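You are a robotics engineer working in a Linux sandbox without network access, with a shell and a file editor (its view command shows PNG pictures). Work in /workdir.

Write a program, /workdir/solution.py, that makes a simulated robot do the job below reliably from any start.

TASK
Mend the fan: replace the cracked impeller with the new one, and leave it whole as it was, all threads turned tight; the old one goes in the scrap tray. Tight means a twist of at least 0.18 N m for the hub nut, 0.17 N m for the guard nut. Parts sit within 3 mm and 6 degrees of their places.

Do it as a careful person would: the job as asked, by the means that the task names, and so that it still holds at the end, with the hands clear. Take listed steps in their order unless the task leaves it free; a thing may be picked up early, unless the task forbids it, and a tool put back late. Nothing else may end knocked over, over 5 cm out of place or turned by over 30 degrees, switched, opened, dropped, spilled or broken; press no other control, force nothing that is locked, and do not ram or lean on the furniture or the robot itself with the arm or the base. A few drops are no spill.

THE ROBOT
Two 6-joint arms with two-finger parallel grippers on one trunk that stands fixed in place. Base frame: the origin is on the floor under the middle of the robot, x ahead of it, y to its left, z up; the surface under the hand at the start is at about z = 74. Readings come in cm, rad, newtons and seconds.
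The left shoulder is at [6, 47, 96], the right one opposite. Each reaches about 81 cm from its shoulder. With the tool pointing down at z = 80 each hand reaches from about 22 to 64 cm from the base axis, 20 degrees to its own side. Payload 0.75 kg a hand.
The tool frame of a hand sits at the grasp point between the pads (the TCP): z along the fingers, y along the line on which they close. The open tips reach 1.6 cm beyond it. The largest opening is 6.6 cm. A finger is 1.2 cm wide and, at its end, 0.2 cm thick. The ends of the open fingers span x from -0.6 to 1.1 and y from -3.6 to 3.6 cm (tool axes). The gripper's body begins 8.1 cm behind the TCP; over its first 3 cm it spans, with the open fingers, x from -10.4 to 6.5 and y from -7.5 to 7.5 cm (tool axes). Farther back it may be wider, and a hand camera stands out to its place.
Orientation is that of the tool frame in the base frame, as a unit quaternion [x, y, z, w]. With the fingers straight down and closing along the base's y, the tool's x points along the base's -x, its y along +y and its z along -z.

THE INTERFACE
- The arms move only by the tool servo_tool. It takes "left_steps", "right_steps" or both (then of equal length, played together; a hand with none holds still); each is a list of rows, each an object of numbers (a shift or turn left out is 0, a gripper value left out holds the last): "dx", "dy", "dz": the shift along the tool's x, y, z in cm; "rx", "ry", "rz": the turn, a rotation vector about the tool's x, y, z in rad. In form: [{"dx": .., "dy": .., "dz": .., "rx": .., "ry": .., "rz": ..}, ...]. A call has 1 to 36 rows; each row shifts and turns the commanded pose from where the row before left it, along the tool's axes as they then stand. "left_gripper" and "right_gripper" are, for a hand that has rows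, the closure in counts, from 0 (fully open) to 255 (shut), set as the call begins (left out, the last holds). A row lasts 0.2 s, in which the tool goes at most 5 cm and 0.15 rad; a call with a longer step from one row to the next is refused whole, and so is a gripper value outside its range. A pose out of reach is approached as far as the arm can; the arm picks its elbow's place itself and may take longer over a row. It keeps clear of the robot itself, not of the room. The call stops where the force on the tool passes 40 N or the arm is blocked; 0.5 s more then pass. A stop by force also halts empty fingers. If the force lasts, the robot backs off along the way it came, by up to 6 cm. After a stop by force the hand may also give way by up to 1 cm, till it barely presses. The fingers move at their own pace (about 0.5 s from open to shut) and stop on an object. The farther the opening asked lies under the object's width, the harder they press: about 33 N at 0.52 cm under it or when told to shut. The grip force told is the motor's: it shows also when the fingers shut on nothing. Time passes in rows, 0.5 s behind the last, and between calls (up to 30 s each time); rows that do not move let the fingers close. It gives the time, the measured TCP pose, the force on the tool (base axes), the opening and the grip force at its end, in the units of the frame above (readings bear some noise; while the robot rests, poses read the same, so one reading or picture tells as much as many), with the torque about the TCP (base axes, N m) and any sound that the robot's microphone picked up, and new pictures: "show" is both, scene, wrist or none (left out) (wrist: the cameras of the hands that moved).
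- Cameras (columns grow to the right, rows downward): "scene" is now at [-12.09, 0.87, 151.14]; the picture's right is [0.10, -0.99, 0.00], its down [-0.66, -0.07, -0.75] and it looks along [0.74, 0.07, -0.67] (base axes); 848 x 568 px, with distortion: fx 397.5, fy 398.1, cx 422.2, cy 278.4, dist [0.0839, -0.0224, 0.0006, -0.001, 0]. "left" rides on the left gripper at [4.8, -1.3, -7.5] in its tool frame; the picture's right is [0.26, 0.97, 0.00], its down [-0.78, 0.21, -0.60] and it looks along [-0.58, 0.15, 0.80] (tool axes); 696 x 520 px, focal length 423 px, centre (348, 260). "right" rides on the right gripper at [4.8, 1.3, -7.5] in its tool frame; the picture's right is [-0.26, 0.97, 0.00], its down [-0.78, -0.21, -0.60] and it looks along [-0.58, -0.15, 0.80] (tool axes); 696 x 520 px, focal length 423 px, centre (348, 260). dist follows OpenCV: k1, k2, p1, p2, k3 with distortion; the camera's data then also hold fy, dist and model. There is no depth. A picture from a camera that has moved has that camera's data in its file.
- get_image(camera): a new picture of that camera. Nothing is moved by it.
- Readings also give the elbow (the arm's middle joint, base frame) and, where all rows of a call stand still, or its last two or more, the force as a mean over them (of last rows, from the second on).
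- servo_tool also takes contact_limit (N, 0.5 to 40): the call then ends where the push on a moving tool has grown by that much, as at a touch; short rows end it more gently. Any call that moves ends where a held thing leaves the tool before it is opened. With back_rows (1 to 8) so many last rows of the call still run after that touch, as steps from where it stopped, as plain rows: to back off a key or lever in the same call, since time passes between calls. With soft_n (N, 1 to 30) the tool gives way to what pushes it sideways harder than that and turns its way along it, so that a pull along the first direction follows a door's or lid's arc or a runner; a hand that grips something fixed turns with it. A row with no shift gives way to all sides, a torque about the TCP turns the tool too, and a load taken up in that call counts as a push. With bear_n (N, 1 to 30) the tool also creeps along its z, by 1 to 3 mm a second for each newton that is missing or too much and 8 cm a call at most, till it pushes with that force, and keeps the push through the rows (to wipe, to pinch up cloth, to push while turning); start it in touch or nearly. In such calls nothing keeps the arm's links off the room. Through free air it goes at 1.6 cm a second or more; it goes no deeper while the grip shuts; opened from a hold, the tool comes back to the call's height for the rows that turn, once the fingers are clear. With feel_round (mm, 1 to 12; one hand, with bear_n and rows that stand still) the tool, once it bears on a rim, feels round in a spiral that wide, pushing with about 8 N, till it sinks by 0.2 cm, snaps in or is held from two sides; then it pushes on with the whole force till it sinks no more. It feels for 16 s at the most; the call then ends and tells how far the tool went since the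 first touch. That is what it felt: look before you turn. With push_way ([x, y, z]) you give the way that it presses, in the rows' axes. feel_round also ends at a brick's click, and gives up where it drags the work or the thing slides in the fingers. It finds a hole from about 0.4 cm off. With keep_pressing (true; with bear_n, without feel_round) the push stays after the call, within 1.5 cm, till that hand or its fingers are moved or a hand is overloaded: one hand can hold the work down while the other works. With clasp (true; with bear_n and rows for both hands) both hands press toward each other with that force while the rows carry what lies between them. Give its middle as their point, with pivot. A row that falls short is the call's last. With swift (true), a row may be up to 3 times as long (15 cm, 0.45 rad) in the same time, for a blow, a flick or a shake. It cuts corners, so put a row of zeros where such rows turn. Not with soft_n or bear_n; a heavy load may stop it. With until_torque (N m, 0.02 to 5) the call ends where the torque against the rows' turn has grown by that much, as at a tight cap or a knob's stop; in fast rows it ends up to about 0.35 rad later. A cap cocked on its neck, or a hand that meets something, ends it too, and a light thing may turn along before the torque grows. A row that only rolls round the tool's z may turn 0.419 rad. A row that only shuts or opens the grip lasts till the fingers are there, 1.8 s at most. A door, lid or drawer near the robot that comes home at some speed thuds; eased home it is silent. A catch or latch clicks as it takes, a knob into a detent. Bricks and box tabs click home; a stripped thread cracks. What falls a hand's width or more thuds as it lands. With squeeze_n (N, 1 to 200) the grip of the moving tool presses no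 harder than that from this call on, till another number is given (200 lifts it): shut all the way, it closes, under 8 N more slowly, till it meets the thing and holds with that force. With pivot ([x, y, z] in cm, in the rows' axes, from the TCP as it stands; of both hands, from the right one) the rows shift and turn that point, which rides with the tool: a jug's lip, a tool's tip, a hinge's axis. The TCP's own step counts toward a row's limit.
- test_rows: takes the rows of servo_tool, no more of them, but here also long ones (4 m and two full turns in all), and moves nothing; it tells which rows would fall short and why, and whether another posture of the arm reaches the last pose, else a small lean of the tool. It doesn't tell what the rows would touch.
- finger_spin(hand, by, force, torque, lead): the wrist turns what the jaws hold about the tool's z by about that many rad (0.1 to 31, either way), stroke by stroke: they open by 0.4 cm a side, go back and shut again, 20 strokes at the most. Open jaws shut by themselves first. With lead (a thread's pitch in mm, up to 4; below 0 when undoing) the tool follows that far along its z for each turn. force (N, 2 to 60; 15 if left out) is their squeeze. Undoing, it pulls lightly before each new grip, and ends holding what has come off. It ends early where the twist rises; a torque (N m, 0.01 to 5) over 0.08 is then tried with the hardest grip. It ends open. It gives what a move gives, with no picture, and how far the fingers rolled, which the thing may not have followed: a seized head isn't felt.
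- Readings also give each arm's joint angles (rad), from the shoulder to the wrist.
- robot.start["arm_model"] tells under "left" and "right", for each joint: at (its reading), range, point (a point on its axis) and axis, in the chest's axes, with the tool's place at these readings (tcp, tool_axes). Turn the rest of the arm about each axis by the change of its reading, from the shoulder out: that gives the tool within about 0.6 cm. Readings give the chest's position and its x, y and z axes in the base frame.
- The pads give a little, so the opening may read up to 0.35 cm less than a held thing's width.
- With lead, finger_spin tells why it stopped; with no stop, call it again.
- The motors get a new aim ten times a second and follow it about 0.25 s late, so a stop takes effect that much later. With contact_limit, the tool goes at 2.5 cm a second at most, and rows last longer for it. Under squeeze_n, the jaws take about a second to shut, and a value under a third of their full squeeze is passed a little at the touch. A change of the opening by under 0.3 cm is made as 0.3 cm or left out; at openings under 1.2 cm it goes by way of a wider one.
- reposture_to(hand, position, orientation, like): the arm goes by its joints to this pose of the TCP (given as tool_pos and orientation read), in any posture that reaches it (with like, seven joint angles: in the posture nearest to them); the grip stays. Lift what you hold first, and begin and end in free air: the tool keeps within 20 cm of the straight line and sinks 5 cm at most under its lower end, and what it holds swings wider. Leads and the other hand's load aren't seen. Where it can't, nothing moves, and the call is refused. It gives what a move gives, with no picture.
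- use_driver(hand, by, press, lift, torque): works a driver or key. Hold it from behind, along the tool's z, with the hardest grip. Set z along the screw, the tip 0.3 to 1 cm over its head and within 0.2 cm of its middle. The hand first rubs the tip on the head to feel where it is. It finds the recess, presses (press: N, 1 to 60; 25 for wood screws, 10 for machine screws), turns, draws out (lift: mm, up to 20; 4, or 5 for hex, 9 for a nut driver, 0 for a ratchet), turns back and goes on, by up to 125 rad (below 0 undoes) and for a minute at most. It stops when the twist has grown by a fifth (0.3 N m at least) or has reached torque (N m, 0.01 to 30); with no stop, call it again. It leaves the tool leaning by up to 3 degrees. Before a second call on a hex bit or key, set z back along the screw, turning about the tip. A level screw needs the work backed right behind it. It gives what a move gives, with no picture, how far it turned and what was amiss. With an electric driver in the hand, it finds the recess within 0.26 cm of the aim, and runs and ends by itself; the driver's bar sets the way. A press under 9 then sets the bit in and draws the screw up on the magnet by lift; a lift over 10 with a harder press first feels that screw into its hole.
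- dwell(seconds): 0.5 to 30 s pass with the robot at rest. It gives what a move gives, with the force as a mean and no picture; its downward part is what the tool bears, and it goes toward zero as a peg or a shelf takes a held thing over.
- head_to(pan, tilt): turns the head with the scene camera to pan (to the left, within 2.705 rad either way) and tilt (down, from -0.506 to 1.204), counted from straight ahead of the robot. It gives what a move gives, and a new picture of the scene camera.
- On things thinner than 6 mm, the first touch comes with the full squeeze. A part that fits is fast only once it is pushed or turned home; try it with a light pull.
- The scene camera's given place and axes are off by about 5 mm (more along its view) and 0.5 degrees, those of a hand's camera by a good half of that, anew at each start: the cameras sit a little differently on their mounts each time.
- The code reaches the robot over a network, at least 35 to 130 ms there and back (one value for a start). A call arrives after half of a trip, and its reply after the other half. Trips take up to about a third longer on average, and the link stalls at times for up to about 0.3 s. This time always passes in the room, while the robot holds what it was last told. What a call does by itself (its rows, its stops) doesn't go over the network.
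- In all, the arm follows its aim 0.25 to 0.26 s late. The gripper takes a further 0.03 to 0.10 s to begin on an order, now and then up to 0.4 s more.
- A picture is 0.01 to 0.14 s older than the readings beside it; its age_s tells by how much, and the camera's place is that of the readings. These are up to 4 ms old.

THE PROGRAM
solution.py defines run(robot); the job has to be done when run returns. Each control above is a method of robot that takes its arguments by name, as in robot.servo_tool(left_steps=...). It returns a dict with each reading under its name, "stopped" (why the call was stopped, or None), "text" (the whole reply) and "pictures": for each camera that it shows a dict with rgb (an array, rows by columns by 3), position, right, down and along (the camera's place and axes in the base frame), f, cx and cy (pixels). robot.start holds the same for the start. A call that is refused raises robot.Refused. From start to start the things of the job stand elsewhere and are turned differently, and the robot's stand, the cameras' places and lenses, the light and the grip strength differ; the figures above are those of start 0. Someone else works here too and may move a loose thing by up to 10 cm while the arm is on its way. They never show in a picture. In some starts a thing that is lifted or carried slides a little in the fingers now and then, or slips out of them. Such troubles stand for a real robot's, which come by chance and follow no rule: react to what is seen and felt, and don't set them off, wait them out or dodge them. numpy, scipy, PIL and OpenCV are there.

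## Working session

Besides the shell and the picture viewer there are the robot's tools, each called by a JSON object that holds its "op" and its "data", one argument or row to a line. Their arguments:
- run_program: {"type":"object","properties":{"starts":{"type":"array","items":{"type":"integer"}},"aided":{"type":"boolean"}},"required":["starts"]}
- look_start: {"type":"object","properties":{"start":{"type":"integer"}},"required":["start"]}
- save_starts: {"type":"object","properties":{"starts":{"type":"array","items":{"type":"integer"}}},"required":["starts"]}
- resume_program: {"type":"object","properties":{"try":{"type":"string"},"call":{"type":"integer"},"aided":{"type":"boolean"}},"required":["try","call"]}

Start 0 reads:
time_s: 0.0
left_tool_pos: [31.9, 15.37, 104.94]
left_orientation: [0.002, 1.0, 0.008, -0.007]
left_wrist_force: [0.1, -0.4, 0.1]
left_torque: [0.03, -0.02, -0.02]
left_opening: 6.59
left_grip_force: 0.0
left_joint angles: [0.883, 0.183, 0.0, 1.372, 0.002, 1.607, 0.88]
left_elbow: [13.19, 38.3, 124.41]
right_tool_pos: [33.26, -11.91, 103.18]
right_orientation: [-0.002, 1.0, -0.009, -0.006]
right_wrist_force: [-0.2, 0.0, -0.3]
right_torque: [-0.01, 0.01, 0.0]
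right_opening: 6.59
right_grip_force: 0.1
right_joint angles: [0.911, 0.311, 0.0, 1.246, 0.0, 1.606, 0.906]
right_elbow: [15.11, -35.28, 122.7]
chest position: [0.02, 0.01, 95.99]
chest axes: [[1.0, 0.0, 0.0], [0.0, 1.0, 0.0], [0.0, 0.0, 1.0]]
head pan, tilt: [0.099, 0.728]
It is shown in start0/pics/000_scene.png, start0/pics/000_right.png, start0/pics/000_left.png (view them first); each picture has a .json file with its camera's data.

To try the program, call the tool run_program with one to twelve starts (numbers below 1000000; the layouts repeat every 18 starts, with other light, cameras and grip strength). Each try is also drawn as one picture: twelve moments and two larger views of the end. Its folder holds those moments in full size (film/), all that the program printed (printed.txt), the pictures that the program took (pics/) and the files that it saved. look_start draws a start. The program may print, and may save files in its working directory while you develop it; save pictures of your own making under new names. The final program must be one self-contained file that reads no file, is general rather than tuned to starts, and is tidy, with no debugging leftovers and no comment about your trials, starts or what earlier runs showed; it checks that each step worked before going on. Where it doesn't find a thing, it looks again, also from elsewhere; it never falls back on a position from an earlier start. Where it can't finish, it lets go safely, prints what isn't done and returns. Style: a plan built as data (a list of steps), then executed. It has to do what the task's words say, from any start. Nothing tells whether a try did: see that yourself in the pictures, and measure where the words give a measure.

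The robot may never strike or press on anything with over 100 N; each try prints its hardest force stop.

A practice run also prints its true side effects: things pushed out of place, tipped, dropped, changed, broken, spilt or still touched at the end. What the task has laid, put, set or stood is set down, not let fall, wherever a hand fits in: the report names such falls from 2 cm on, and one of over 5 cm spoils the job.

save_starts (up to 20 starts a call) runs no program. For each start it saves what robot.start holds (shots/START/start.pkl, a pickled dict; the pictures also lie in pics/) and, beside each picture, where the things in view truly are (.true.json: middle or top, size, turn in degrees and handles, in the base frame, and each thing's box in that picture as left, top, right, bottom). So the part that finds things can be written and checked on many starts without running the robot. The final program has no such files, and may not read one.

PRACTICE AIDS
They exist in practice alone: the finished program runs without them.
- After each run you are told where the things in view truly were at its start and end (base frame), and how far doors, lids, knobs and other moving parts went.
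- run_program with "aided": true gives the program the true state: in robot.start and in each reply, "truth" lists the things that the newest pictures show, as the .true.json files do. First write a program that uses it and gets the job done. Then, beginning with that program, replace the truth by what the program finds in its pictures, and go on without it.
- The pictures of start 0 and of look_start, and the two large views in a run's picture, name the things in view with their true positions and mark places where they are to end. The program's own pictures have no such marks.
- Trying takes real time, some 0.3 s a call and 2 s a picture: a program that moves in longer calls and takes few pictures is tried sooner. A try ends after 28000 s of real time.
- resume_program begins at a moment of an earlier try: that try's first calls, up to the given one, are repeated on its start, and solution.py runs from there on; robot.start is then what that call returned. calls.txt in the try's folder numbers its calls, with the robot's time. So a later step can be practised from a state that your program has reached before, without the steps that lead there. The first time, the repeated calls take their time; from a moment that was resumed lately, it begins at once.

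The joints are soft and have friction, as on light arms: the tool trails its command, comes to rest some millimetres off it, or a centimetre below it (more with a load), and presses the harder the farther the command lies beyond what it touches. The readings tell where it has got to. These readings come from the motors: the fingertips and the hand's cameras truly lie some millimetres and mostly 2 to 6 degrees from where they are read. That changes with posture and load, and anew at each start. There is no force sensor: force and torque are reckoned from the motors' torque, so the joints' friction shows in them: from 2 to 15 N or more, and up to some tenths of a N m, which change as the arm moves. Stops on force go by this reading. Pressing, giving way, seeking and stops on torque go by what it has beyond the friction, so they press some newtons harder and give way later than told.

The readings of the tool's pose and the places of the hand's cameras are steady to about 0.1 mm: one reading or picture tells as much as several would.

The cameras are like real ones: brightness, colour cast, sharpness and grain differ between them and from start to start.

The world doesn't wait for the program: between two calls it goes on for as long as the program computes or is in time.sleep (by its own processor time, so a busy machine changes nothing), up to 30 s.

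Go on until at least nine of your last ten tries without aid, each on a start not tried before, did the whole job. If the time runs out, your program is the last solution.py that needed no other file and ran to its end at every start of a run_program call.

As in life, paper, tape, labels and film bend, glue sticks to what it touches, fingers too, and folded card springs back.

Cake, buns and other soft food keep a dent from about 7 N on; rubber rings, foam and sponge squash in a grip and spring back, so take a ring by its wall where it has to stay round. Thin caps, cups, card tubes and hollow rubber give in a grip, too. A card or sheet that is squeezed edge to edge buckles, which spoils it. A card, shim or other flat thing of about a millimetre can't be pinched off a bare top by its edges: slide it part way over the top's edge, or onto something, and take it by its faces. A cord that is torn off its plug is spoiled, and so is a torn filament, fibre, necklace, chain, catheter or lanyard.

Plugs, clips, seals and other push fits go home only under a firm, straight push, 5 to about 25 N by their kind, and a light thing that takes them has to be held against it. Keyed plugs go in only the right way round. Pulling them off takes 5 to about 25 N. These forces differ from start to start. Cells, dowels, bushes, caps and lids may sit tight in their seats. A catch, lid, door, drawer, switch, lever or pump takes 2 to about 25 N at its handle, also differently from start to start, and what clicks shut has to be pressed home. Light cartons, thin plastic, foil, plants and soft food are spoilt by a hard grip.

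```bash
cd /workdir; ls -laR . | head -50; cat start0/pics/*.json; nproc; free -g; python3 -c "import sys,cv2,scipy,numpy;print(sys.version,cv2.__version__,scipy.__version__,numpy.__version__)"; pip list 2>/dev/null
```

```text
.:
total 16
drwxr-xr-x  4 agent agent 4096 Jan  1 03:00 .
drwxr-xr-x 22 root  root  4096 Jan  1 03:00 ..
drwxr-xr-x  2 agent agent 4096 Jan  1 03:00 pics
drwxr-xr-x  3 agent agent 4096 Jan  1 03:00 start0

./pics:
total 8
drwxr-xr-x 2 agent agent 4096 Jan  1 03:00 .
drwxr-xr-x 4 agent agent 4096 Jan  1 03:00 ..

./start0:
total 12
drwxr-xr-x 3 agent agent 4096 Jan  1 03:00 .
drwxr-xr-x 4 agent agent 4096 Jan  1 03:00 ..
drwxr-xr-x 2 agent agent 4096 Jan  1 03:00 pics

./start0/pics:
total 1480
drwxr-xr-x 2 agent agent   4096 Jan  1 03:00 .
drwxr-xr-x 3 agent agent   4096 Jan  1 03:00 ..
-rw-r--r-- 1 agent agent    194 Jan  1  1970 000_left.json
-rw-r--r-- 1 agent agent 533143 Jan  1  1970 000_left.png
-rw-r--r-- 1 agent agent    196 Jan  1  1970 000_right.json
-rw-r--r-- 1 agent agent 432469 Jan  1  1970 000_right.png
-rw-r--r-- 1 agent agent    270 Jan  1  1970 000_scene.json
-rw-r--r-- 1 agent agent 520244 Jan  1  1970 000_scene.png
{"position": [27.22, 13.95, 112.43], "right": [-0.2542, 0.9669, 0.0182], "down": [0.784, 0.195, 0.5894], "along": [0.5664, 0.1641, -0.8076], "f": 423.2, "cx": 348.0, "cy": 260.0, "age_s": 0.043}{"position": [28.49, -10.6, 110.62], "right": [0.2507, 0.9678, -0.0195], "down": [0.7831, -0.191, 0.5918], "along": [0.5691, -0.1637, -0.8058], "f": 423.2, "cx": 348.0, "cy": 260.0, "age_s": 0.04}{"position": [-12.09, 0.87, 151.14], "right": [0.1, -0.995, 0.0], "down": [-0.6619, -0.0665, -0.7466], "along": [0.7429, 0.0747, -0.6653], "f": 397.5, "cx": 422.2, "cy": 278.4, "fy": 398.1, "dist": [0.0839, -0.0224, 0.0006, -0.001, 0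], "model": "radial", "age_s": 0.045}2
               total        used        free      shared  buff/cache   available
Mem:               3           0           3           0           0           3
Swap:              0           0           0
3.13.15 (main, Aug  5 2026, 12:25:43) [GCC 15.3.0] 4.12.0 1.16.1 2.3.5
```

View /workdir/start0/pics/000_scene.png

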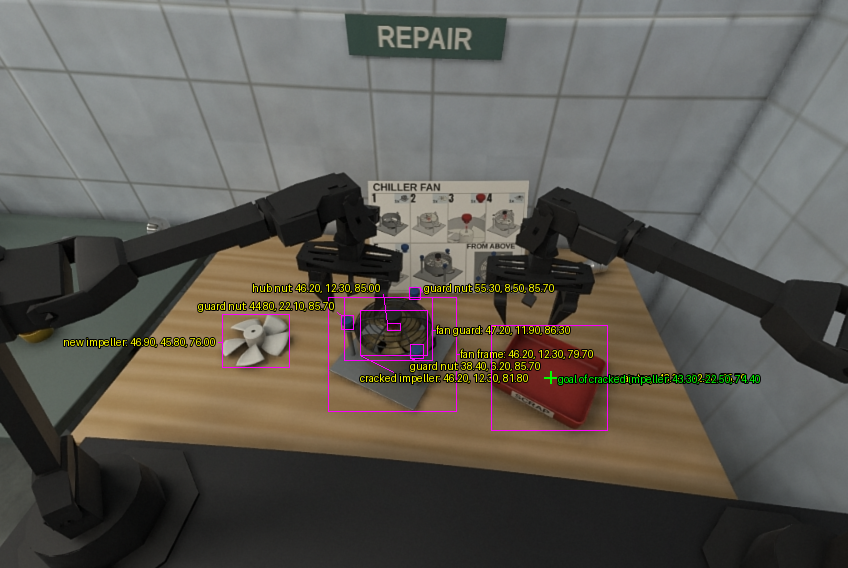

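View /workdir/start0/pics/000_right.png

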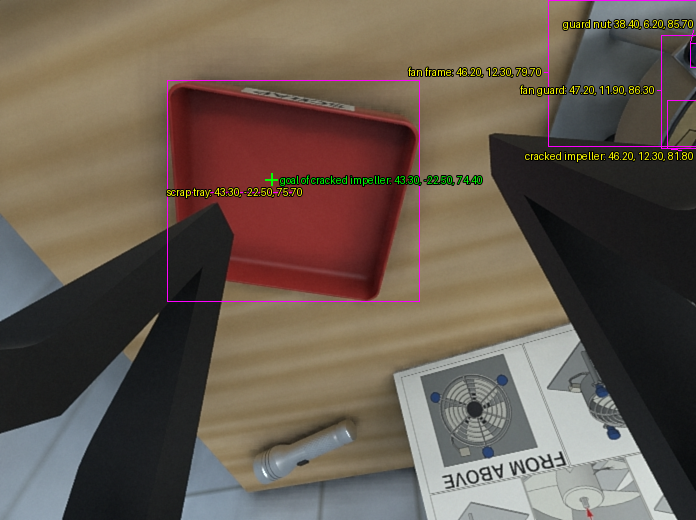

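View /workdir/start0/pics/000_left.png

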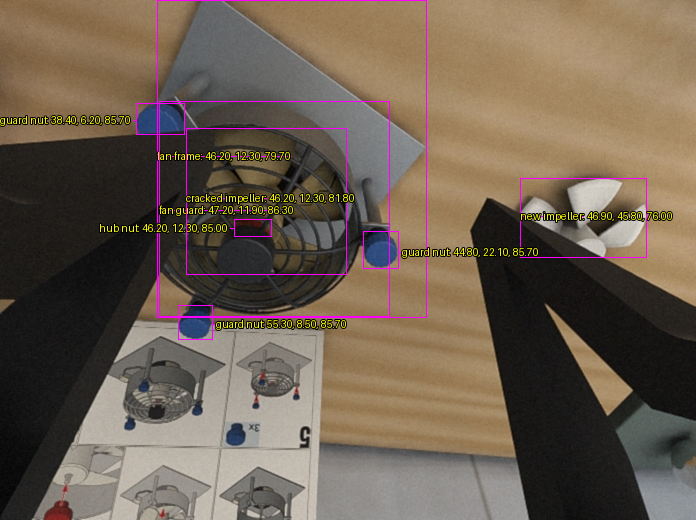

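{"op": "save_starts", "data": {
  "starts": [0,1,2,3,4,5,6,7,8,9,10,11,12,13,14,15,16,17]
}}

```text
shots/0: start.pkl, pics/000_scene.true.json, pics/000_right.true.json, pics/000_left.true.json
shots/1: start.pkl, pics/000_scene.true.json, pics/000_right.true.json, pics/000_left.true.json
shots/2: start.pkl, pics/000_scene.true.json, pics/000_right.true.json, pics/000_left.true.json
shots/3: start.pkl, pics/000_scene.true.json, pics/000_right.true.json, pics/000_left.true.json
shots/4: start.pkl, pics/000_scene.true.json, pics/000_right.true.json, pics/000_left.true.json
shots/5: start.pkl, pics/000_scene.true.json, pics/000_right.true.json, pics/000_left.true.json
shots/6: start.pkl, pics/000_scene.true.json, pics/000_right.true.json, pics/000_left.true.json
shots/7: start.pkl, pics/000_scene.true.json, pics/000_right.true.json, pics/000_left.true.json
shots/8: start.pkl, pics/000_scene.true.json, pics/000_right.true.json, pics/000_left.true.json
shots/9: start.pkl, pics/000_scene.true.json, pics/000_right.true.json, pics/000_left.true.json
shots/10: start.pkl, pics/000_scene.true.json, pics/000_right.true.json, pics/000_left.true.json
shots/11: start.pkl, pics/000_scene.true.json, pics/000_right.true.json, pics/000_left.true.json
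shots/12: start.pkl, pics/000_scene.true.json, pics/000_right.true.json, pics/000_left.true.json
shots/13: start.pkl, pics/000_scene.true.json, pics/000_right.true.json, pics/000_left.true.json
shots/14: start.pkl, pics/000_scene.true.json, pics/000_right.true.json, pics/000_left.true.json
shots/15: start.pkl, pics/000_scene.true.json, pics/000_right.true.json, pics/000_left.true.json
shots/16: start.pkl, pics/000_scene.true.json, pics/000_right.true.json, pics/000_left.true.json
shots/17: start.pkl, pics/000_scene.true.json, pics/000_right.true.json, pics/000_left.true.json
```

```bash
cd /workdir; ls -la shots/0 shots/0/pics; cat shots/0/pics/000_scene.true.json; python3 -c "
import pickle
d=pickle.load(open('shots/0/start.pkl','rb'))
for k,v in d.items():
    if k=='pictures':
        for c,p in v.items(): print(c,{a:(b if a!='rgb' else b.shape) for a,b in p.items()})
    else: print(k,repr(v))
"
```

```text
shots/0:
total 3552
drwxr-xr-x  3 agent agent    4096 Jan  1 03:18 .
drwxr-xr-x 20 agent agent    4096 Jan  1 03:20 ..
drwxr-xr-x  2 agent agent    4096 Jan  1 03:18 pics
-rw-r--r--  1 agent agent 3621361 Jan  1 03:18 start.pkl

shots/0/pics:
total 1536
drwxr-xr-x 2 agent agent   4096 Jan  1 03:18 .
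drwxr-xr-x 3 agent agent   4096 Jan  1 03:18 ..
-rw-r--r-- 1 agent agent    194 Jan  1  1970 000_left.json
-rw-r--r-- 1 agent agent 558108 Jan  1  1970 000_left.png
-rw-r--r-- 1 agent agent   1650 Jan  1  1970 000_left.true.json
-rw-r--r-- 1 agent agent    196 Jan  1  1970 000_right.json
-rw-r--r-- 1 agent agent 442354 Jan  1  1970 000_right.png
-rw-r--r-- 1 agent agent   1559 Jan  1  1970 000_right.true.json
-rw-r--r-- 1 agent agent    270 Jan  1  1970 000_scene.json
-rw-r--r-- 1 agent agent 535395 Jan  1  1970 000_scene.png
-rw-r--r-- 1 agent agent   1681 Jan  1  1970 000_scene.true.json
{"time_s": 0.0, "things": [{"name": "fan frame", "centre": [46.2, 12.3, 79.7], "size": [22.0, 22.0, 11.4], "yaw": -112.0, "tilt": 0, "foot_top_z": [74.0, 85.4], "box": [328, 297, 456, 411]}, {"name": "new impeller", "centre": [46.9, 45.8, 76.0], "size": [15.0, 15.0, 4.1], "yaw": 107.0, "tilt": 0, "foot_top_z": [74.0, 78.1], "handles": [[46.9, 45.9, 77.3]], "box": [222, 314, 289, 367]}, {"name": "fan guard", "centre": [47.2, 11.9, 86.3], "size": [18.9, 19.5, 4.3], "yaw": -112.0, "tilt": 0, "foot_top_z": [84.1, 88.4], "handles": [[46.2, 12.3, 87.8]], "box": [344, 297, 432, 360]}, {"name": "hub nut", "centre": [46.2, 12.3, 85.0], "size": [3.0, 3.0, 2.2], "yaw": -112.0, "tilt": 0, "foot_top_z": [83.9, 86.1], "box": [387, 323, 400, 330]}, {"name": "guard nut", "centre": [55.3, 8.5, 85.7], "size": [2.5, 2.5, 2.2], "yaw": -112.0, "tilt": 0, "foot_top_z": [84.6, 86.8], "box": [409, 287, 420, 299]}, {"name": "guard nut", "centre": [44.8, 22.1, 85.7], "size": [2.5, 2.5, 2.2], "yaw": -112.0, "tilt": 0, "foot_top_z": [84.6, 86.8], "box": [341, 315, 353, 329]}, {"name": "guard nut", "centre": [38.4, 6.2, 85.7], "size": [2.5, 2.5, 2.2], "yaw": -112.0, "tilt": 0, "foot_top_z": [84.6, 86.8], "box": [410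, 344, 423, 358]}, {"name": "cracked impeller", "centre": [46.2, 12.3, 81.8], "size": [15.0, 15.0, 4.1], "yaw": -112.0, "tilt": 0, "foot_top_z": [79.8, 83.9], "handles": [[46.2, 12.3, 83.1]], "box": [360, 310, 427, 355]}, {"name": "fan scrap", "top": [43.3, -22.5, 74.4], "size": [18.8, 17.3], "yaw": -118.0}, {"name": "scrap tray", "centre": [43.3, -22.5, 75.7], "size": [20.0, 18.5, 3.5], "yaw": -118.0, "tilt": 0, "foot_top_z": [74.0, 77.5], "box": [491, 325, 607, 430]}]}stopped None
text 'time_s: 0.0\nleft_tool_pos: [31.9, 15.37, 104.94]\nleft_orientation: [0.002, 1.0, 0.008, -0.007]\nleft_wrist_force: [0.1, -0.4, 0.1]\nleft_torque: [0.03, -0.02, -0.02]\nleft_opening: 6.59\nleft_grip_force: 0.0\nleft_joint angles: [0.883, 0.183, 0.0, 1.372, 0.002, 1.607, 0.88]\nleft_elbow: [13.19, 38.3, 124.41]\nright_tool_pos: [33.26, -11.91, 103.18]\nright_orientation: [-0.002, 1.0, -0.009, -0.006]\nright_wrist_force: [-0.2, 0.0, -0.3]\nright_torque: [-0.01, 0.01, 0.0]\nright_opening: 6.59\nright_grip_force: 0.1\nright_joint angles: [0.911, 0.311, 0.0, 1.246, 0.0, 1.606, 0.906]\nright_elbow: [15.11, -35.28, 122.7]\nchest position: [0.02, 0.01, 95.99]\nchest axes: [[1.0, 0.0, 0.0], [0.0, 1.0, 0.0], [0.0, 0.0, 1.0]]\nhead pan, tilt: [0.099, 0.728]'
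time_s 0.0
left_tool_pos [31.9, 15.37, 104.94]
left_orientation [0.002, 1.0, 0.008, -0.007]
left_wrist_force [0.1, -0.4, 0.1]
left_torque [0.03, -0.02, -0.02]
left_opening 6.59
left_grip_force 0.0
left_joint angles [0.883, 0.183, 0.0, 1.372, 0.002, 1.607, 0.88]
left_elbow [13.19, 38.3, 124.41]
right_tool_pos [33.26, -11.91, 103.18]
right_orientation [-0.002, 1.0, -0.009, -0.006]
right_wrist_force [-0.2, 0.0, -0.3]
right_torque [-0.01, 0.01, 0.0]
right_opening 6.59
right_grip_force 0.1
right_joint angles [0.911, 0.311, 0.0, 1.246, 0.0, 1.606, 0.906]
right_elbow [15.11, -35.28, 122.7]
chest position [0.02, 0.01, 95.99]
chest axes [[1.0, 0.0, 0.0], [0.0, 1.0, 0.0], [0.0, 0.0, 1.0]]
head pan, tilt [0.099, 0.728]
scene {'position': array([-12.09,   0.87, 151.14]), 'right': array([ 0.1  , -0.995,  0.   ]), 'down': array([-0.6619, -0.0665, -0.7466]), 'along': array([ 0.7429,  0.0747, -0.6653]), 'f': 397.5, 'cx': 422.2, 'cy': 278.4, 'fy': 398.1, 'dist': array([ 0.0839, -0.0224,  0.0006, -0.001 ,  0.    ]), 'model': 'radial', 'age_s': 0.045, 'rgb': (568, 848, 3)}
right {'position': array([ 28.49, -10.6 , 110.62]), 'right': array([ 0.2507,  0.9678, -0.0195]), 'down': array([ 0.7831, -0.191 ,  0.5918]), 'along': array([ 0.5691, -0.1637, -0.8058]), 'f': 423.2, 'cx': 348.0, 'cy': 260.0, 'age_s': 0.04, 'rgb': (520, 696, 3)}
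left {'position': array([ 27.22,  13.95, 112.43]), 'right': array([-0.2542,  0.9669,  0.0182]), 'down': array([0.784 , 0.195 , 0.5894]), 'along': array([ 0.5664,  0.1641, -0.8076]), 'f': 423.2, 'cx': 348.0, 'cy': 260.0, 'age_s': 0.043, 'rgb': (520, 696, 3)}
arm_model {'left': {'at': [0.88401, 0.18256, 0.00017, 1.372, 0.0014, 1.60832, 0.88017], 'range': [[-3.05433, 3.05433], [-1.81514, 1.22173], [0.0, 0.0], [0.03491, 3.10669], [-3.05433, 3.05433], [-1.8326, 2.19911], [-3.05433, 3.05433]], 'point': [[6.0, 47.0, -4.81], [6.0, 47.0, 0.0], [6.0, 47.0, 0.0], [13.17, 38.26, 28.42], [25.85, 22.8, 28.74], [32.19, 15.06, 28.9], [32.03, 15.23, 18.43]], 'axis': [[0.0, 0.0, -1.0], [0.7733, 0.6341, 0.0], [0.0, 0.0, 0.0], [0.7733, 0.6341, 0.0], [-0.634, 0.7732, -0.0162], [0.7733, 0.634, -0.0014], [0.0146, -0.0156, 0.9998]], 'slides': [False, False, False, False, False, False, False], 'tcp': [31.9, 15.38, 8.93], 'tool_axes': [[-0.9999, 0.0031, 0.0139], [0.0033, 0.9999, 0.0156], [-0.0138, 0.0156, -0.9998]]}, 'right': {'at': [0.91124, 0.31067, 0.0, 1.24617, -0.0007, 1.60553, 0.90652], 'range': [[-3.05433, 3.05433], [-1.81514, 1.22173], [0.0, 0.0], [0.03491, 3.10669], [-3.05433, 3.05433], [-1.8326, 2.19911], [-3.05433, 3.05433]], 'point': [[6.0, -47.0, -4.8], [6.0, -47.0, 0.0], [6.0, -47.0, 0.0], [15.09, -35.27, 26.74], [27.35, -19.47, 27.02], [33.48, -11.57, 27.16], [33.35, -11.74, 16.69]], 'axis': [[0.0, 0.0, 1.0], [-0.7903, 0.6128, 0.0], [0.0, 0.0, 0.0], [-0.7903, 0.6128, 0.0], [0.6127, 0.7902, 0.0139], [-0.7903, 0.6128, -0.0008], [-0.0122, -0.0169, -0.9998]], 'slides': [False, False, False, False, False, False, False], 'tcp': [33.24, -11.9, 7.19], 'tool_axes': [[-0.9999, -0.0039, 0.0114], [-0.0041, 0.9998, -0.0169], [-0.0114, -0.0169, -0.9998]]}}
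```

```bash
cd /workdir; mkdir -p v; python3 -c "
import cv2,numpy as np,pickle
ims=[]
for s in range(18):
    d=pickle.load(open(f'shots/{s}/start.pkl','rb'))
    im=d['pictures']['scene']['rgb'][:,:,::-1].copy()
    cv2.putText(im,str(s),(10,40),0,1.4,(0,255,255),3)
    ims.append(im)
for k in range(3):
    a=ims[k*6:k*6+6]
    cv2.imwrite(f'v/sc{k}.png',np.vstack([np.hstack(a[0:2]),np.hstack(a[2:4]),np.hstack(a[4:6])]))
"
```

```text
(no output)
```

View /workdir/v/sc0.png

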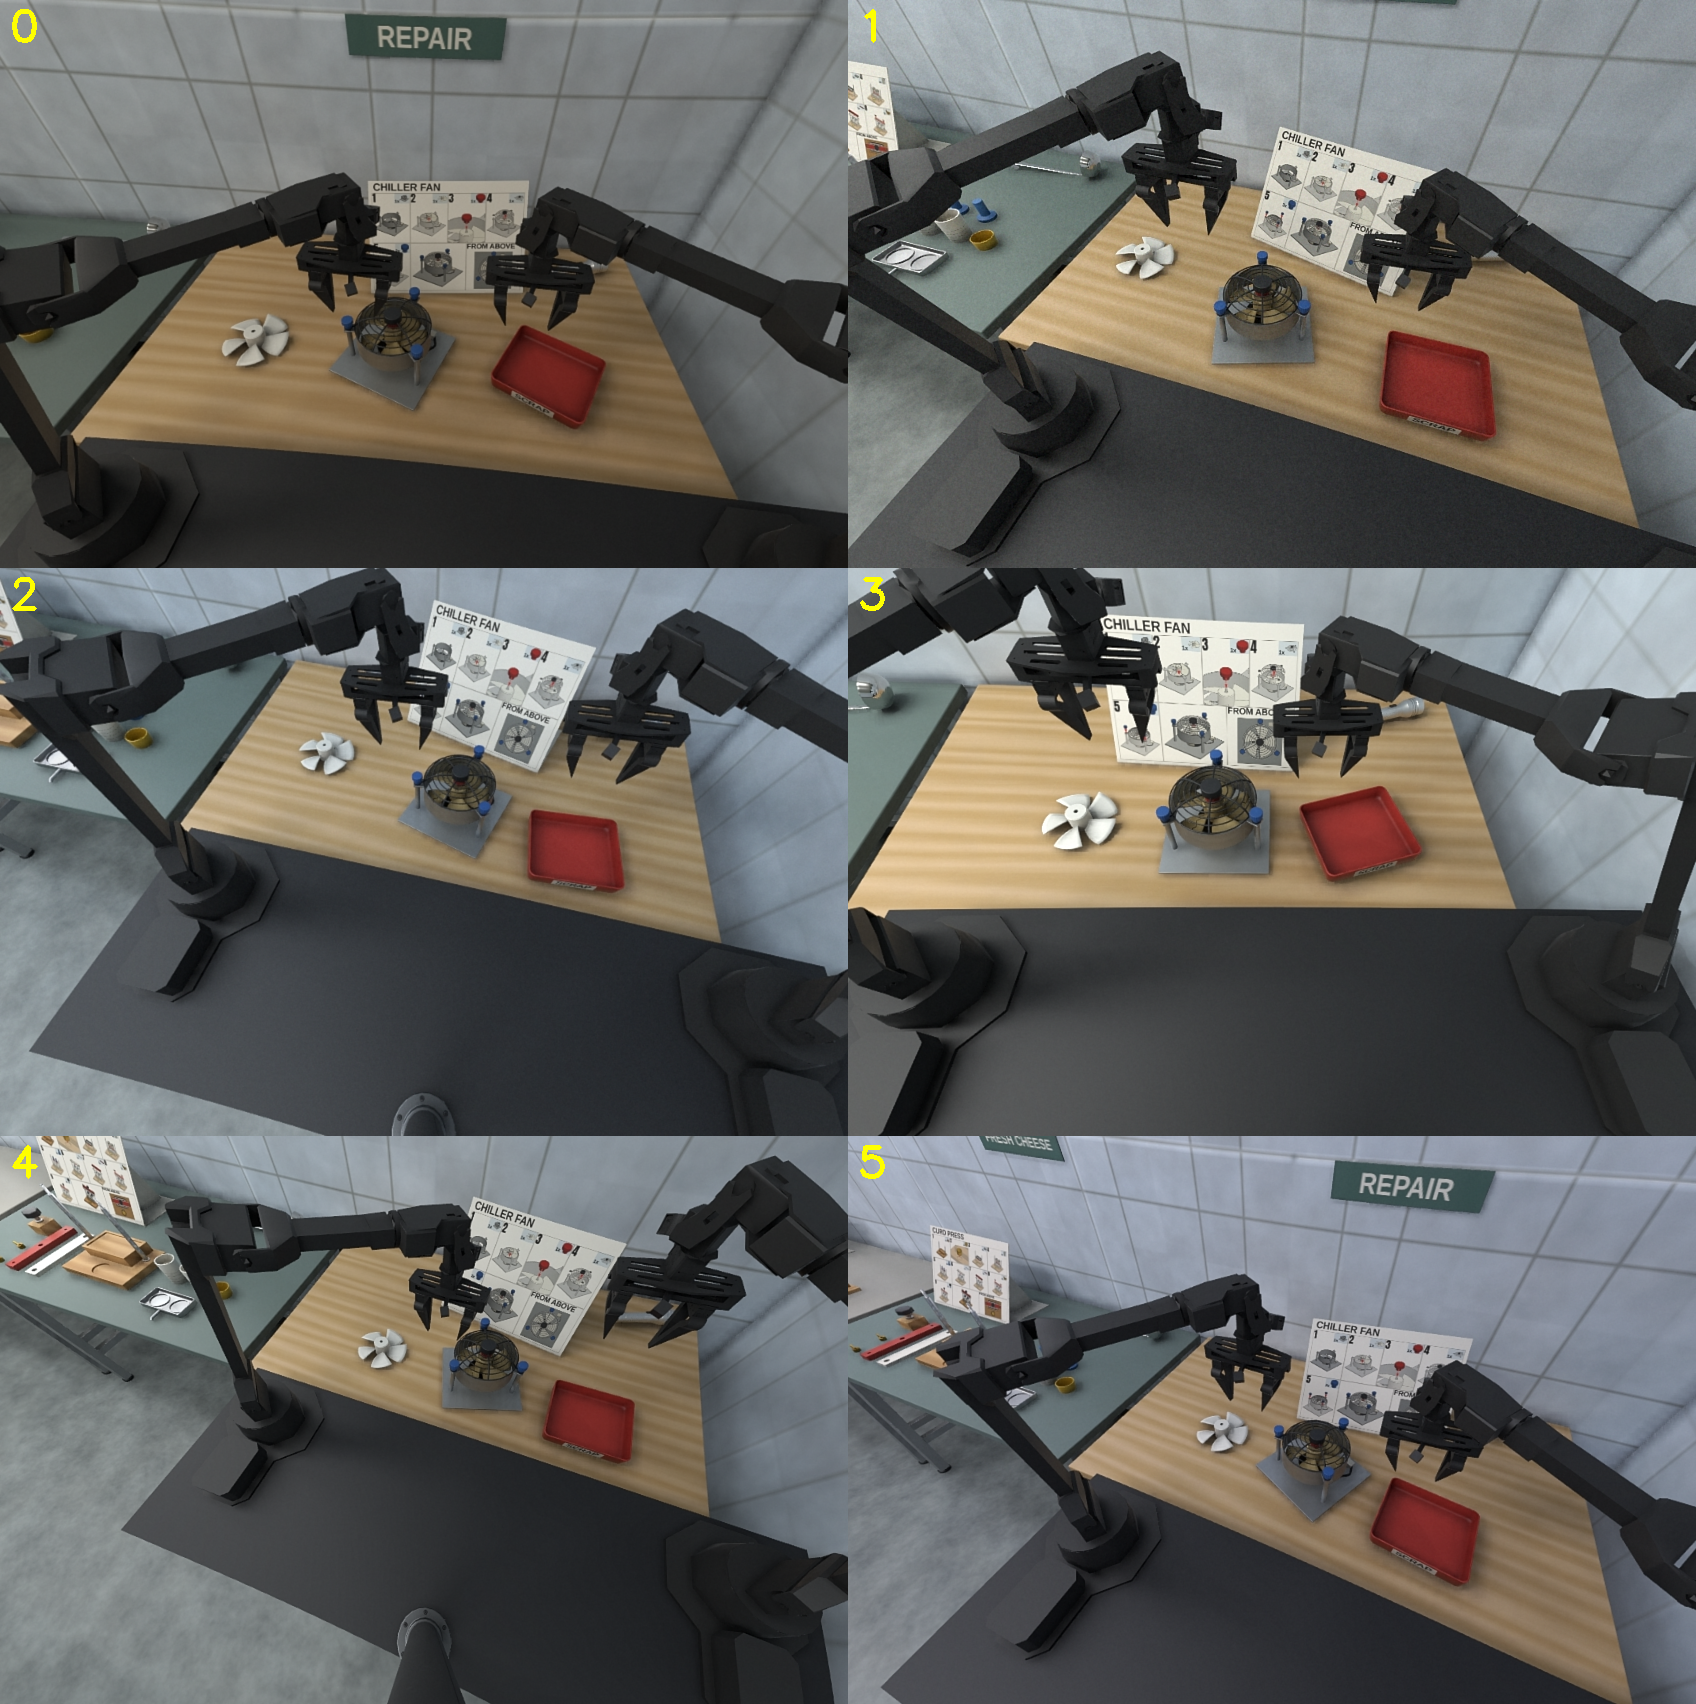

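```bash
cd /workdir; python3 -c "
import json,pickle
for s in range(18):
    t=json.load(open(f'shots/{s}/pics/000_scene.true.json'))['things']
    d=pickle.load(open(f'shots/{s}/start.pkl','rb'))
    print('---',s,d['left_tool_pos'],d['right_tool_pos'],d['head pan, tilt'],d['pictures']['scene']['position'],d['chest position'])
    for x in t:
        if x['name']!='fan scrap': print('   ',x['name'],x.get('centre'),x['size'],x['yaw'],x.get('handles',''))
"
```

```text
--- 0 [31.9, 15.37, 104.94] [33.26, -11.91, 103.18] [0.099, 0.728] [-12.09   0.87 151.14] [0.02, 0.01, 95.99]
    fan frame [46.2, 12.3, 79.7] [22.0, 22.0, 11.4] -112.0 
    new impeller [46.9, 45.8, 76.0] [15.0, 15.0, 4.1] 107.0 [[46.9, 45.9, 77.3]]
    fan guard [47.2, 11.9, 86.3] [18.9, 19.5, 4.3] -112.0 [[46.2, 12.3, 87.8]]
    hub nut [46.2, 12.3, 85.0] [3.0, 3.0, 2.2] -112.0 
    guard nut [55.3, 8.5, 85.7] [2.5, 2.5, 2.2] -112.0 
    guard nut [44.8, 22.1, 85.7] [2.5, 2.5, 2.2] -112.0 
    guard nut [38.4, 6.2, 85.7] [2.5, 2.5, 2.2] -112.0 
    cracked impeller [46.2, 12.3, 81.8] [15.0, 15.0, 4.1] -112.0 [[46.2, 12.3, 83.1]]
    scrap tray [43.3, -22.5, 75.7] [20.0, 18.5, 3.5] -118.0 
--- 1 [29.98, 29.29, 111.49] [34.93, -3.81, 99.65] [0.302, 0.805] [-12.79   2.46 150.5 ] [0.01, 0.02, 95.99]
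    fan frame [41.7, 22.0, 79.7] [22.0, 22.0, 11.4] -71.0 
    new impeller [52.4, 58.6, 76.0] [15.0, 15.0, 4.1] 141.0 [[52.4, 58.6, 77.3]]
    fan guard [42.7, 22.3, 86.3] [18.9, 19.5, 4.3] -71.0 [[41.7, 22.0, 87.8]]
    hub nut [41.7, 22.0, 85.0] [3.0, 3.0, 2.2] -71.0 
    guard nut [51.1, 25.1, 85.7] [2.5, 2.5, 2.2] -71.0 
    guard nut [34.3, 28.5, 85.7] [2.5, 2.5, 2.2] -71.0 
    guard nut [39.7, 12.3, 85.7] [2.5, 2.5, 2.2] -71.0 
    cracked impeller [41.7, 22.0, 81.8] [15.0, 15.0, 4.1] -71.0 [[41.7, 22.0, 83.1]]
    scrap tray [37.0, -15.7, 75.7] [20.0, 18.5, 3.5] -89.0 
    leaflet [73.5, 12.2, 87.3] [42.0, 19.3, 26.5] -105.0 
--- 2 [31.06, 16.99, 107.35] [31.78, -15.36, 105.61] [0.237, 1.04] [-13.99   1.62 148.7 ] [-0.02, 0.01, 96.01]
    fan frame [43.2, 6.6, 79.7] [22.0, 22.0, 11.4] -107.0 
    new impeller [53.1, 45.7, 76.0] [15.0, 15.0, 4.1] 138.0 [[53.1, 45.7, 77.3]]
    fan guard [44.2, 6.3, 86.3] [18.9, 19.5, 4.3] -107.0 [[43.2, 6.6, 87.8]]
    hub nut [43.2, 6.6, 85.0] [3.0, 3.0, 2.2] -107.0 
    guard nut [52.7, 3.7, 85.7] [2.5, 2.5, 2.2] -107.0 
    guard nut [41.0, 16.3, 85.7] [2.5, 2.5, 2.2] -107.0 
    guard nut [36.0, -0.1, 85.7] [2.5, 2.5, 2.2] -107.0 
    cracked impeller [43.2, 6.6, 81.8] [15.0, 15.0, 4.1] -107.0 [[43.2, 6.6, 83.1]]
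    scrap tray [36.4, -22.1, 75.7] [20.0, 18.5, 3.5] -86.0 
--- 3 [29.36, 19.82, 111.62] [34.19, -8.4, 99.73] [0.005, 0.984] [-1.3440e+01  4.0000e-02  1.4909e+02] [-0.02, -0.01, 95.99]
    fan frame [40.3, 10.6, 79.7] [22.0, 22.0, 11.4] -91.0 
    new impeller [42.1, 39.6, 76.0] [15.0, 15.0, 4.1] -129.0 [[42.1, 39.6, 77.3]]
    fan guard [41.4, 10.6, 86.3] [18.9, 19.5, 4.3] -91.0 [[40.3, 10.6, 87.8]]
    hub nut [40.3, 10.6, 85.0] [3.0, 3.0, 2.2] -91.0 
    guard nut [50.2, 10.5, 85.7] [2.5, 2.5, 2.2] -91.0 
    guard nut [35.5, 19.3, 85.7] [2.5, 2.5, 2.2] -91.0 
    guard nut [35.2, 2.1, 85.7] [2.5, 2.5, 2.2] -91.0 
    cracked impeller [40.3, 10.6, 81.8] [15.0, 15.0, 4.1] -91.0 [[40.3, 10.6, 83.1]]
    scrap tray [38.5, -18.6, 75.7] [20.0, 18.5, 3.5] -73.0 
    leaflet [68.0, 14.0, 87.3] [42.0, 19.3, 26.5] -94.0 
--- 4 [32.17, 14.68, 99.91] [31.52, -16.04, 110.16] [0.361, 1.058] [-14.36   2.39 148.58] [0.01, -0.0, 96.02]
    fan frame [42.0, 5.8, 79.7] [22.0, 22.0, 11.4] -72.0 
    new impeller [41.7, 37.0, 76.0] [15.0, 15.0, 4.1] -171.0 [[41.6, 37.0, 77.3]]
    fan guard [43.0, 6.1, 86.3] [18.9, 19.5, 4.3] -72.0 [[42.0, 5.8, 87.8]]
    hub nut [42.0, 5.8, 85.0] [3.0, 3.0, 2.2] -72.0 
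    guard nut [51.4, 8.9, 85.7] [2.5, 2.5, 2.2] -72.0 
    guard nut [34.6, 12.4, 85.7] [2.5, 2.5, 2.2] -72.0 
    guard nut [40.0, -3.9, 85.7] [2.5, 2.5, 2.2] -72.0 
    cracked impeller [42.0, 5.8, 81.8] [15.0, 15.0, 4.1] -72.0 [[42.0, 5.8, 83.1]]
    scrap tray [37.2, -24.1, 75.7] [20.0, 18.5, 3.5] -91.0 
    leaflet [71.7, 3.8, 87.3] [42.0, 19.3, 26.5] -102.0 
--- 5 [31.71, 27.31, 107.66] [34.79, -4.68, 99.73] [0.419, 0.766] [-12.95   3.44 150.82] [0.0, -0.0, 96.01]
    fan frame [45.9, 16.4, 79.7] [22.0, 22.0, 11.4] -116.0 
    new impeller [47.8, 45.2, 76.0] [15.0, 15.0, 4.1] -92.0 [[47.8, 45.2, 77.3]]
    fan guard [46.9, 16.0, 86.3] [18.9, 19.5, 4.3] -116.0 [[45.9, 16.4, 87.8]]
    hub nut [45.9, 16.4, 85.0] [3.0, 3.0, 2.2] -116.0 
    guard nut [54.8, 12.1, 85.7] [2.5, 2.5, 2.2] -116.0 
    guard nut [45.3, 26.3, 85.7] [2.5, 2.5, 2.2] -116.0 
    guard nut [37.7, 10.9, 85.7] [2.5, 2.5, 2.2] -116.0 
    cracked impeller [45.9, 16.4, 81.8] [15.0, 15.0, 4.1] -116.0 [[45.9, 16.4, 83.1]]
    scrap tray [40.0, -12.1, 75.7] [20.0, 18.5, 3.5] -97.0 
    leaflet [75.3, 8.1, 87.3] [42.0, 19.3, 26.5] -82.0 
--- 6 [30.76, 17.61, 106.6] [33.14, -11.97, 99.86] [0.115, 0.894] [-12.94   0.9  149.77] [0.0, -0.0, 96.03]
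    fan frame [46.7, 9.0, 79.7] [22.0, 22.0, 11.4] -123.0 
    new impeller [41.2, 35.9, 76.0] [15.0, 15.0, 4.1] -107.0 [[41.2, 35.9, 77.3]]
    fan guard [47.6, 8.4, 86.3] [18.9, 19.5, 4.3] -123.0 [[46.7, 9.0, 87.8]]
    hub nut [46.7, 9.0, 85.0] [3.0, 3.0, 2.2] -123.0 
    guard nut [55.0, 3.6, 85.7] [2.5, 2.5, 2.2] -123.0 
    guard nut [47.2, 18.9, 85.7] [2.5, 2.5, 2.2] -123.0 
    guard nut [37.9, 4.5, 85.7] [2.5, 2.5, 2.2] -123.0 
    cracked impeller [46.7, 9.0, 81.8] [15.0, 15.0, 4.1] -123.0 [[46.7, 9.0, 83.1]]
    scrap tray [44.4, -24.6, 75.7] [20.0, 18.5, 3.5] -83.0 
--- 7 [30.69, 17.65, 108.84] [33.76, -9.89, 99.83] [-0.017, 1.025] [-1.3700e+01 -1.2000e-01  1.4881e+02] [-0.0, 0.01, 96.0]
    fan frame [41.9, 10.3, 79.7] [22.0, 22.0, 11.4] -114.0 
    new impeller [50.1, 44.4, 76.0] [15.0, 15.0, 4.1] -118.0 [[50.1, 44.4, 77.3]]
    fan guard [42.9, 9.8, 86.3] [18.9, 19.5, 4.3] -114.0 [[41.9, 10.3, 87.8]]
    hub nut [41.9, 10.3, 85.0] [3.0, 3.0, 2.2] -114.0 
    guard nut [51.0, 6.3, 85.7] [2.5, 2.5, 2.2] -114.0 
    guard nut [40.8, 20.1, 85.7] [2.5, 2.5, 2.2] -114.0 
    guard nut [33.9, 4.4, 85.7] [2.5, 2.5, 2.2] -114.0 
    cracked impeller [41.9, 10.3, 81.8] [15.0, 15.0, 4.1] -114.0 [[41.9, 10.3, 83.1]]
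    scrap tray [39.0, -17.6, 75.7] [20.0, 18.5, 3.5] -77.0 
--- 8 [34.94, 30.49, 102.52] [34.95, -3.6, 99.64] [-0.012, 0.899] [-1.2920e+01 -1.0000e-01  1.4974e+02] [0.02, -0.01, 96.0]
    fan frame [43.3, 16.9, 79.7] [22.0, 22.0, 11.4] -136.0 
    new impeller [48.2, 54.4, 76.0] [15.0, 15.0, 4.1] 114.0 [[48.2, 54.4, 77.3]]
    fan guard [44.0, 16.1, 86.3] [18.9, 19.5, 4.3] -136.0 [[43.3, 16.9, 87.8]]
    hub nut [43.3, 16.9, 85.0] [3.0, 3.0, 2.2] -136.0 
    guard nut [50.2, 9.8, 85.7] [2.5, 2.5, 2.2] -136.0 
    guard nut [46.0, 26.4, 85.7] [2.5, 2.5, 2.2] -136.0 
    guard nut [33.7, 14.4, 85.7] [2.5, 2.5, 2.2] -136.0 
    cracked impeller [43.3, 16.9, 81.8] [15.0, 15.0, 4.1] -136.0 [[43.3, 16.9, 83.1]]
    scrap tray [37.3, -16.5, 75.7] [20.0, 18.5, 3.5] -103.0 
    leaflet [71.2, 18.3, 87.3] [42.0, 19.3, 26.5] -91.0 
--- 9 [41.3, 28.42, 102.41] [28.39, -5.09, 107.41] [0.042, 1.059] [-13.95   0.28 148.56] [-0.02, -0.0, 96.01]
    fan frame [39.2, 12.1, 79.7] [22.0, 22.0, 11.4] -62.0 
    new impeller [36.5, 38.3, 76.0] [15.0, 15.0, 4.1] 103.0 [[36.5, 38.3, 77.3]]
    fan guard [40.2, 12.6, 86.3] [18.9, 19.5, 4.3] -62.0 [[39.2, 12.1, 87.8]]
    hub nut [39.2, 12.1, 85.0] [3.0, 3.0, 2.2] -62.0 
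    guard nut [48.0, 16.8, 85.7] [2.5, 2.5, 2.2] -62.0 
    guard nut [30.8, 17.3, 85.7] [2.5, 2.5, 2.2] -62.0 
    guard nut [38.9, 2.2, 85.7] [2.5, 2.5, 2.2] -62.0 
    cracked impeller [39.2, 12.1, 81.8] [15.0, 15.0, 4.1] -62.0 [[39.2, 12.1, 83.1]]
    leaflet [68.0, 16.1, 87.3] [42.0, 19.3, 26.5] -91.0 
    scrap tray [42.1, -22.1, 75.7] [20.0, 18.5, 3.5] -121.0 
--- 10 [32.59, 26.29, 110.51] [35.0, -2.98, 99.67] [0.019, 1.031] [-1.3750e+01  1.2000e-01  1.4876e+02] [-0.0, 0.01, 96.0]
    fan frame [44.7, 23.4, 79.7] [22.0, 22.0, 11.4] -74.0 
    new impeller [67.6, 50.6, 76.0] [15.0, 15.0, 4.1] -39.0 [[67.6, 50.6, 77.3]]
    fan guard [45.7, 23.7, 86.3] [18.9, 19.5, 4.3] -74.0 [[44.7, 23.4, 87.8]]
    hub nut [44.7, 23.4, 85.0] [3.0, 3.0, 2.2] -74.0 
    guard nut [54.2, 26.1, 85.7] [2.5, 2.5, 2.2] -74.0 
    guard nut [37.6, 30.3, 85.7] [2.5, 2.5, 2.2] -74.0 
    guard nut [42.3, 13.8, 85.7] [2.5, 2.5, 2.2] -74.0 
    cracked impeller [44.7, 23.4, 81.8] [15.0, 15.0, 4.1] -74.0 [[44.7, 23.4, 83.1]]
    scrap tray [43.4, -19.7, 75.7] [20.0, 18.5, 3.5] -112.0 
--- 11 [31.56, 16.05, 103.97] [26.09, -12.5, 107.86] [0.012, 0.991] [-1.3490e+01  9.0000e-02  1.4904e+02] [0.0, 0.01, 96.0]
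    fan frame [38.8, 5.1, 79.7] [22.0, 22.0, 11.4] -152.0 
    new impeller [34.7, 42.7, 76.0] [15.0, 15.0, 4.1] -58.0 [[34.7, 42.7, 77.3]]
    fan guard [39.3, 4.1, 86.3] [18.9, 19.5, 4.3] -152.0 [[38.8, 5.1, 87.8]]
    hub nut [38.8, 5.1, 85.0] [3.0, 3.0, 2.2] -152.0 
    guard nut [43.5, -3.7, 85.7] [2.5, 2.5, 2.2] -152.0 
    guard nut [44.0, 13.5, 85.7] [2.5, 2.5, 2.2] -152.0 
    guard nut [28.9, 5.3, 85.7] [2.5, 2.5, 2.2] -152.0 
    cracked impeller [38.8, 5.0, 81.8] [15.0, 15.0, 4.1] -152.0 [[38.8, 5.1, 83.1]]
    scrap tray [39.6, -25.7, 75.7] [20.0, 18.5, 3.5] -117.0 
--- 12 [34.86, 23.09, 105.93] [27.55, -8.42, 105.17] [0.178, 1.065] [-14.08   1.19 148.53] [0.02, -0.02, 96.0]
    fan frame [37.2, 10.9, 79.7] [22.0, 22.0, 11.4] -111.0 
    new impeller [34.3, 43.9, 76.0] [15.0, 15.0, 4.1] -84.0 [[34.3, 43.9, 77.3]]
    fan guard [38.2, 10.6, 86.3] [18.9, 19.5, 4.3] -111.0 [[37.2, 10.9, 87.8]]
    hub nut [37.2, 10.9, 85.0] [3.0, 3.0, 2.2] -111.0 
    guard nut [46.4, 7.4, 85.7] [2.5, 2.5, 2.2] -111.0 
    guard nut [35.6, 20.7, 85.7] [2.5, 2.5, 2.2] -111.0 
    guard nut [29.5, 4.7, 85.7] [2.5, 2.5, 2.2] -111.0 
    cracked impeller [37.2, 10.9, 81.8] [15.0, 15.0, 4.1] -111.0 [[37.2, 10.9, 83.1]]
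    scrap tray [43.5, -17.1, 75.7] [20.0, 18.5, 3.5] -87.0 
    leaflet [65.5, 24.4, 87.3] [42.0, 19.3, 26.5] -84.0 
--- 13 [39.13, 34.37, 104.3] [28.57, -3.59, 104.75] [-0.08, 0.981] [-13.44  -0.58 149.12] [0.0, 0.0, 95.99]
    fan frame [43.5, 16.4, 79.7] [22.0, 22.0, 11.4] -126.0 
    new impeller [52.3, 42.8, 76.0] [15.0, 15.0, 4.1] -81.0 [[52.3, 42.7, 77.3]]
    fan guard [44.3, 15.7, 86.3] [18.9, 19.5, 4.3] -126.0 [[43.5, 16.4, 87.8]]
    hub nut [43.5, 16.4, 85.0] [3.0, 3.0, 2.2] -126.0 
    guard nut [51.5, 10.5, 85.7] [2.5, 2.5, 2.2] -126.0 
    guard nut [44.5, 26.2, 85.7] [2.5, 2.5, 2.2] -126.0 
    guard nut [34.4, 12.4, 85.7] [2.5, 2.5, 2.2] -126.0 
    cracked impeller [43.5, 16.4, 81.8] [15.0, 15.0, 4.1] -126.0 [[43.5, 16.4, 83.1]]
    scrap tray [46.4, -18.1, 75.7] [20.0, 18.5, 3.5] -81.0 
--- 14 [37.44, 18.44, 99.92] [34.19, -8.37, 99.81] [0.03, 1.0] [-13.55   0.21 148.97] [-0.0, 0.01, 96.0]
    fan frame [41.7, 9.4, 79.7] [22.0, 22.0, 11.4] -87.0 
    new impeller [39.5, 38.4, 76.0] [15.0, 15.0, 4.1] -8.0 [[39.5, 38.4, 77.3]]
    fan guard [42.7, 9.5, 86.3] [18.9, 19.5, 4.3] -87.0 [[41.7, 9.4, 87.8]]
    hub nut [41.7, 9.4, 85.0] [3.0, 3.0, 2.2] -87.0 
    guard nut [51.6, 10.0, 85.7] [2.5, 2.5, 2.2] -87.0 
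    guard nut [36.3, 17.7, 85.7] [2.5, 2.5, 2.2] -87.0 
    guard nut [37.2, 0.6, 85.7] [2.5, 2.5, 2.2] -87.0 
    cracked impeller [41.7, 9.4, 81.8] [15.0, 15.0, 4.1] -87.0 [[41.7, 9.4, 83.1]]
    scrap tray [41.8, -25.2, 75.7] [20.0, 18.5, 3.5] -64.0 
    leaflet [75.2, 7.6, 87.3] [42.0, 19.3, 26.5] -86.0 
--- 15 [34.68, 6.63, 99.75] [34.72, -23.32, 108.7] [0.096, 1.105] [-14.29   0.62 148.27] [-0.01, 0.0, 96.02]
    fan frame [35.5, -0.5, 79.7] [22.0, 22.0, 11.4] -89.0 
    new impeller [37.8, 28.5, 76.0] [15.0, 15.0, 4.1] -177.0 [[37.8, 28.5, 77.3]]
    fan guard [36.5, -0.5, 86.3] [18.9, 19.5, 4.3] -89.0 [[35.5, -0.5, 87.8]]
    hub nut [35.5, -0.5, 85.0] [3.0, 3.0, 2.2] -89.0 
    guard nut [45.4, -0.3, 85.7] [2.5, 2.5, 2.2] -89.0 
    guard nut [30.3, 7.9, 85.7] [2.5, 2.5, 2.2] -89.0 
    guard nut [30.7, -9.2, 85.7] [2.5, 2.5, 2.2] -89.0 
    cracked impeller [35.5, -0.5, 81.8] [15.0, 15.0, 4.1] -89.0 [[35.5, -0.5, 83.1]]
    scrap tray [36.9, -30.0, 75.7] [20.0, 18.5, 3.5] -86.0 
    leaflet [72.0, 7.4, 87.3] [42.0, 19.3, 26.5] -88.0 
--- 16 [27.18, 10.04, 105.8] [33.21, -11.72, 99.85] [-0.093, 0.902] [-12.97  -0.72 149.71] [-0.0, 0.0, 95.99]
    fan frame [38.4, 7.4, 79.7] [22.0, 22.0, 11.4] -61.0 
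    new impeller [51.4, 34.4, 76.0] [15.0, 15.0, 4.1] 90.0 [[51.4, 34.4, 77.3]]
    fan guard [39.4, 7.9, 86.3] [18.9, 19.5, 4.3] -61.0 [[38.4, 7.4, 87.8]]
    hub nut [38.4, 7.4, 85.0] [3.0, 3.0, 2.2] -61.0 
    guard nut [47.1, 12.2, 85.7] [2.5, 2.5, 2.2] -61.0 
    guard nut [30.0, 12.5, 85.7] [2.5, 2.5, 2.2] -61.0 
    guard nut [38.2, -2.5, 85.7] [2.5, 2.5, 2.2] -61.0 
    cracked impeller [38.4, 7.4, 81.8] [15.0, 15.0, 4.1] -61.0 [[38.4, 7.4, 83.1]]
    scrap tray [45.6, -26.2, 75.7] [20.0, 18.5, 3.5] -86.0 
    leaflet [70.2, -6.0, 87.3] [42.0, 19.3, 26.5] -89.0 
--- 17 [35.74, 21.66, 103.09] [34.78, -4.97, 99.71] [0.37, 0.829] [-13.09   2.95 150.29] [-0.0, 0.01, 95.98]
    fan frame [46.9, 13.2, 79.7] [22.0, 22.0, 11.4] -120.0 
    new impeller [48.2, 46.0, 76.0] [15.0, 15.0, 4.1] 138.0 [[48.3, 46.0, 77.3]]
    fan guard [47.9, 12.7, 86.3] [18.9, 19.5, 4.3] -120.0 [[46.9, 13.2, 87.8]]
    guard nut [55.5, 8.3, 85.7] [2.5, 2.5, 2.2] -120.0 
    guard nut [46.9, 23.1, 85.7] [2.5, 2.5, 2.2] -120.0 
    guard nut [38.4, 8.2, 85.7] [2.5, 2.5, 2.2] -120.0 
    cracked impeller [46.9, 13.2, 81.8] [15.0, 15.0, 4.1] -120.0 [[46.9, 13.2, 83.1]]
    scrap tray [42.2, -16.0, 75.7] [20.0, 18.5, 3.5] -110.0 
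```

```bash
cd /workdir; python3 -c "
import cv2,numpy as np,pickle
ims=[]
for s in range(6,18):
    d=pickle.load(open(f'shots/{s}/start.pkl','rb'))
    im=d['pictures']['scene']['rgb'][:,:,::-1].copy()
    cv2.putText(im,str(s),(10,40),0,1.4,(0,255,255),3)
    ims.append(cv2.resize(im,None,fx=.66,fy=.66,interpolation=cv2.INTER_AREA))
cv2.imwrite(f'v/sc1.png',np.vstack([np.hstack(ims[i*3:i*3+3]) for i in range(4)]))
ims=[]
for s in range(0,12):
    d=pickle.load(open(f'shots/{s}/start.pkl','rb'))
    im=d['pictures']['left']['rgb'][:,:,::-1].copy()
    cv2.putText(im,str(s),(10,40),0,1.4,(0,255,255),3)
    ims.append(cv2.resize(im,None,fx=.8,fy=.8,interpolation=cv2.INTER_AREA))
cv2.imwrite(f'v/l1.png',np.vstack([np.hstack(ims[i*3:i*3+3]) for i in range(4)]))
"
```

```text
(no output)
```

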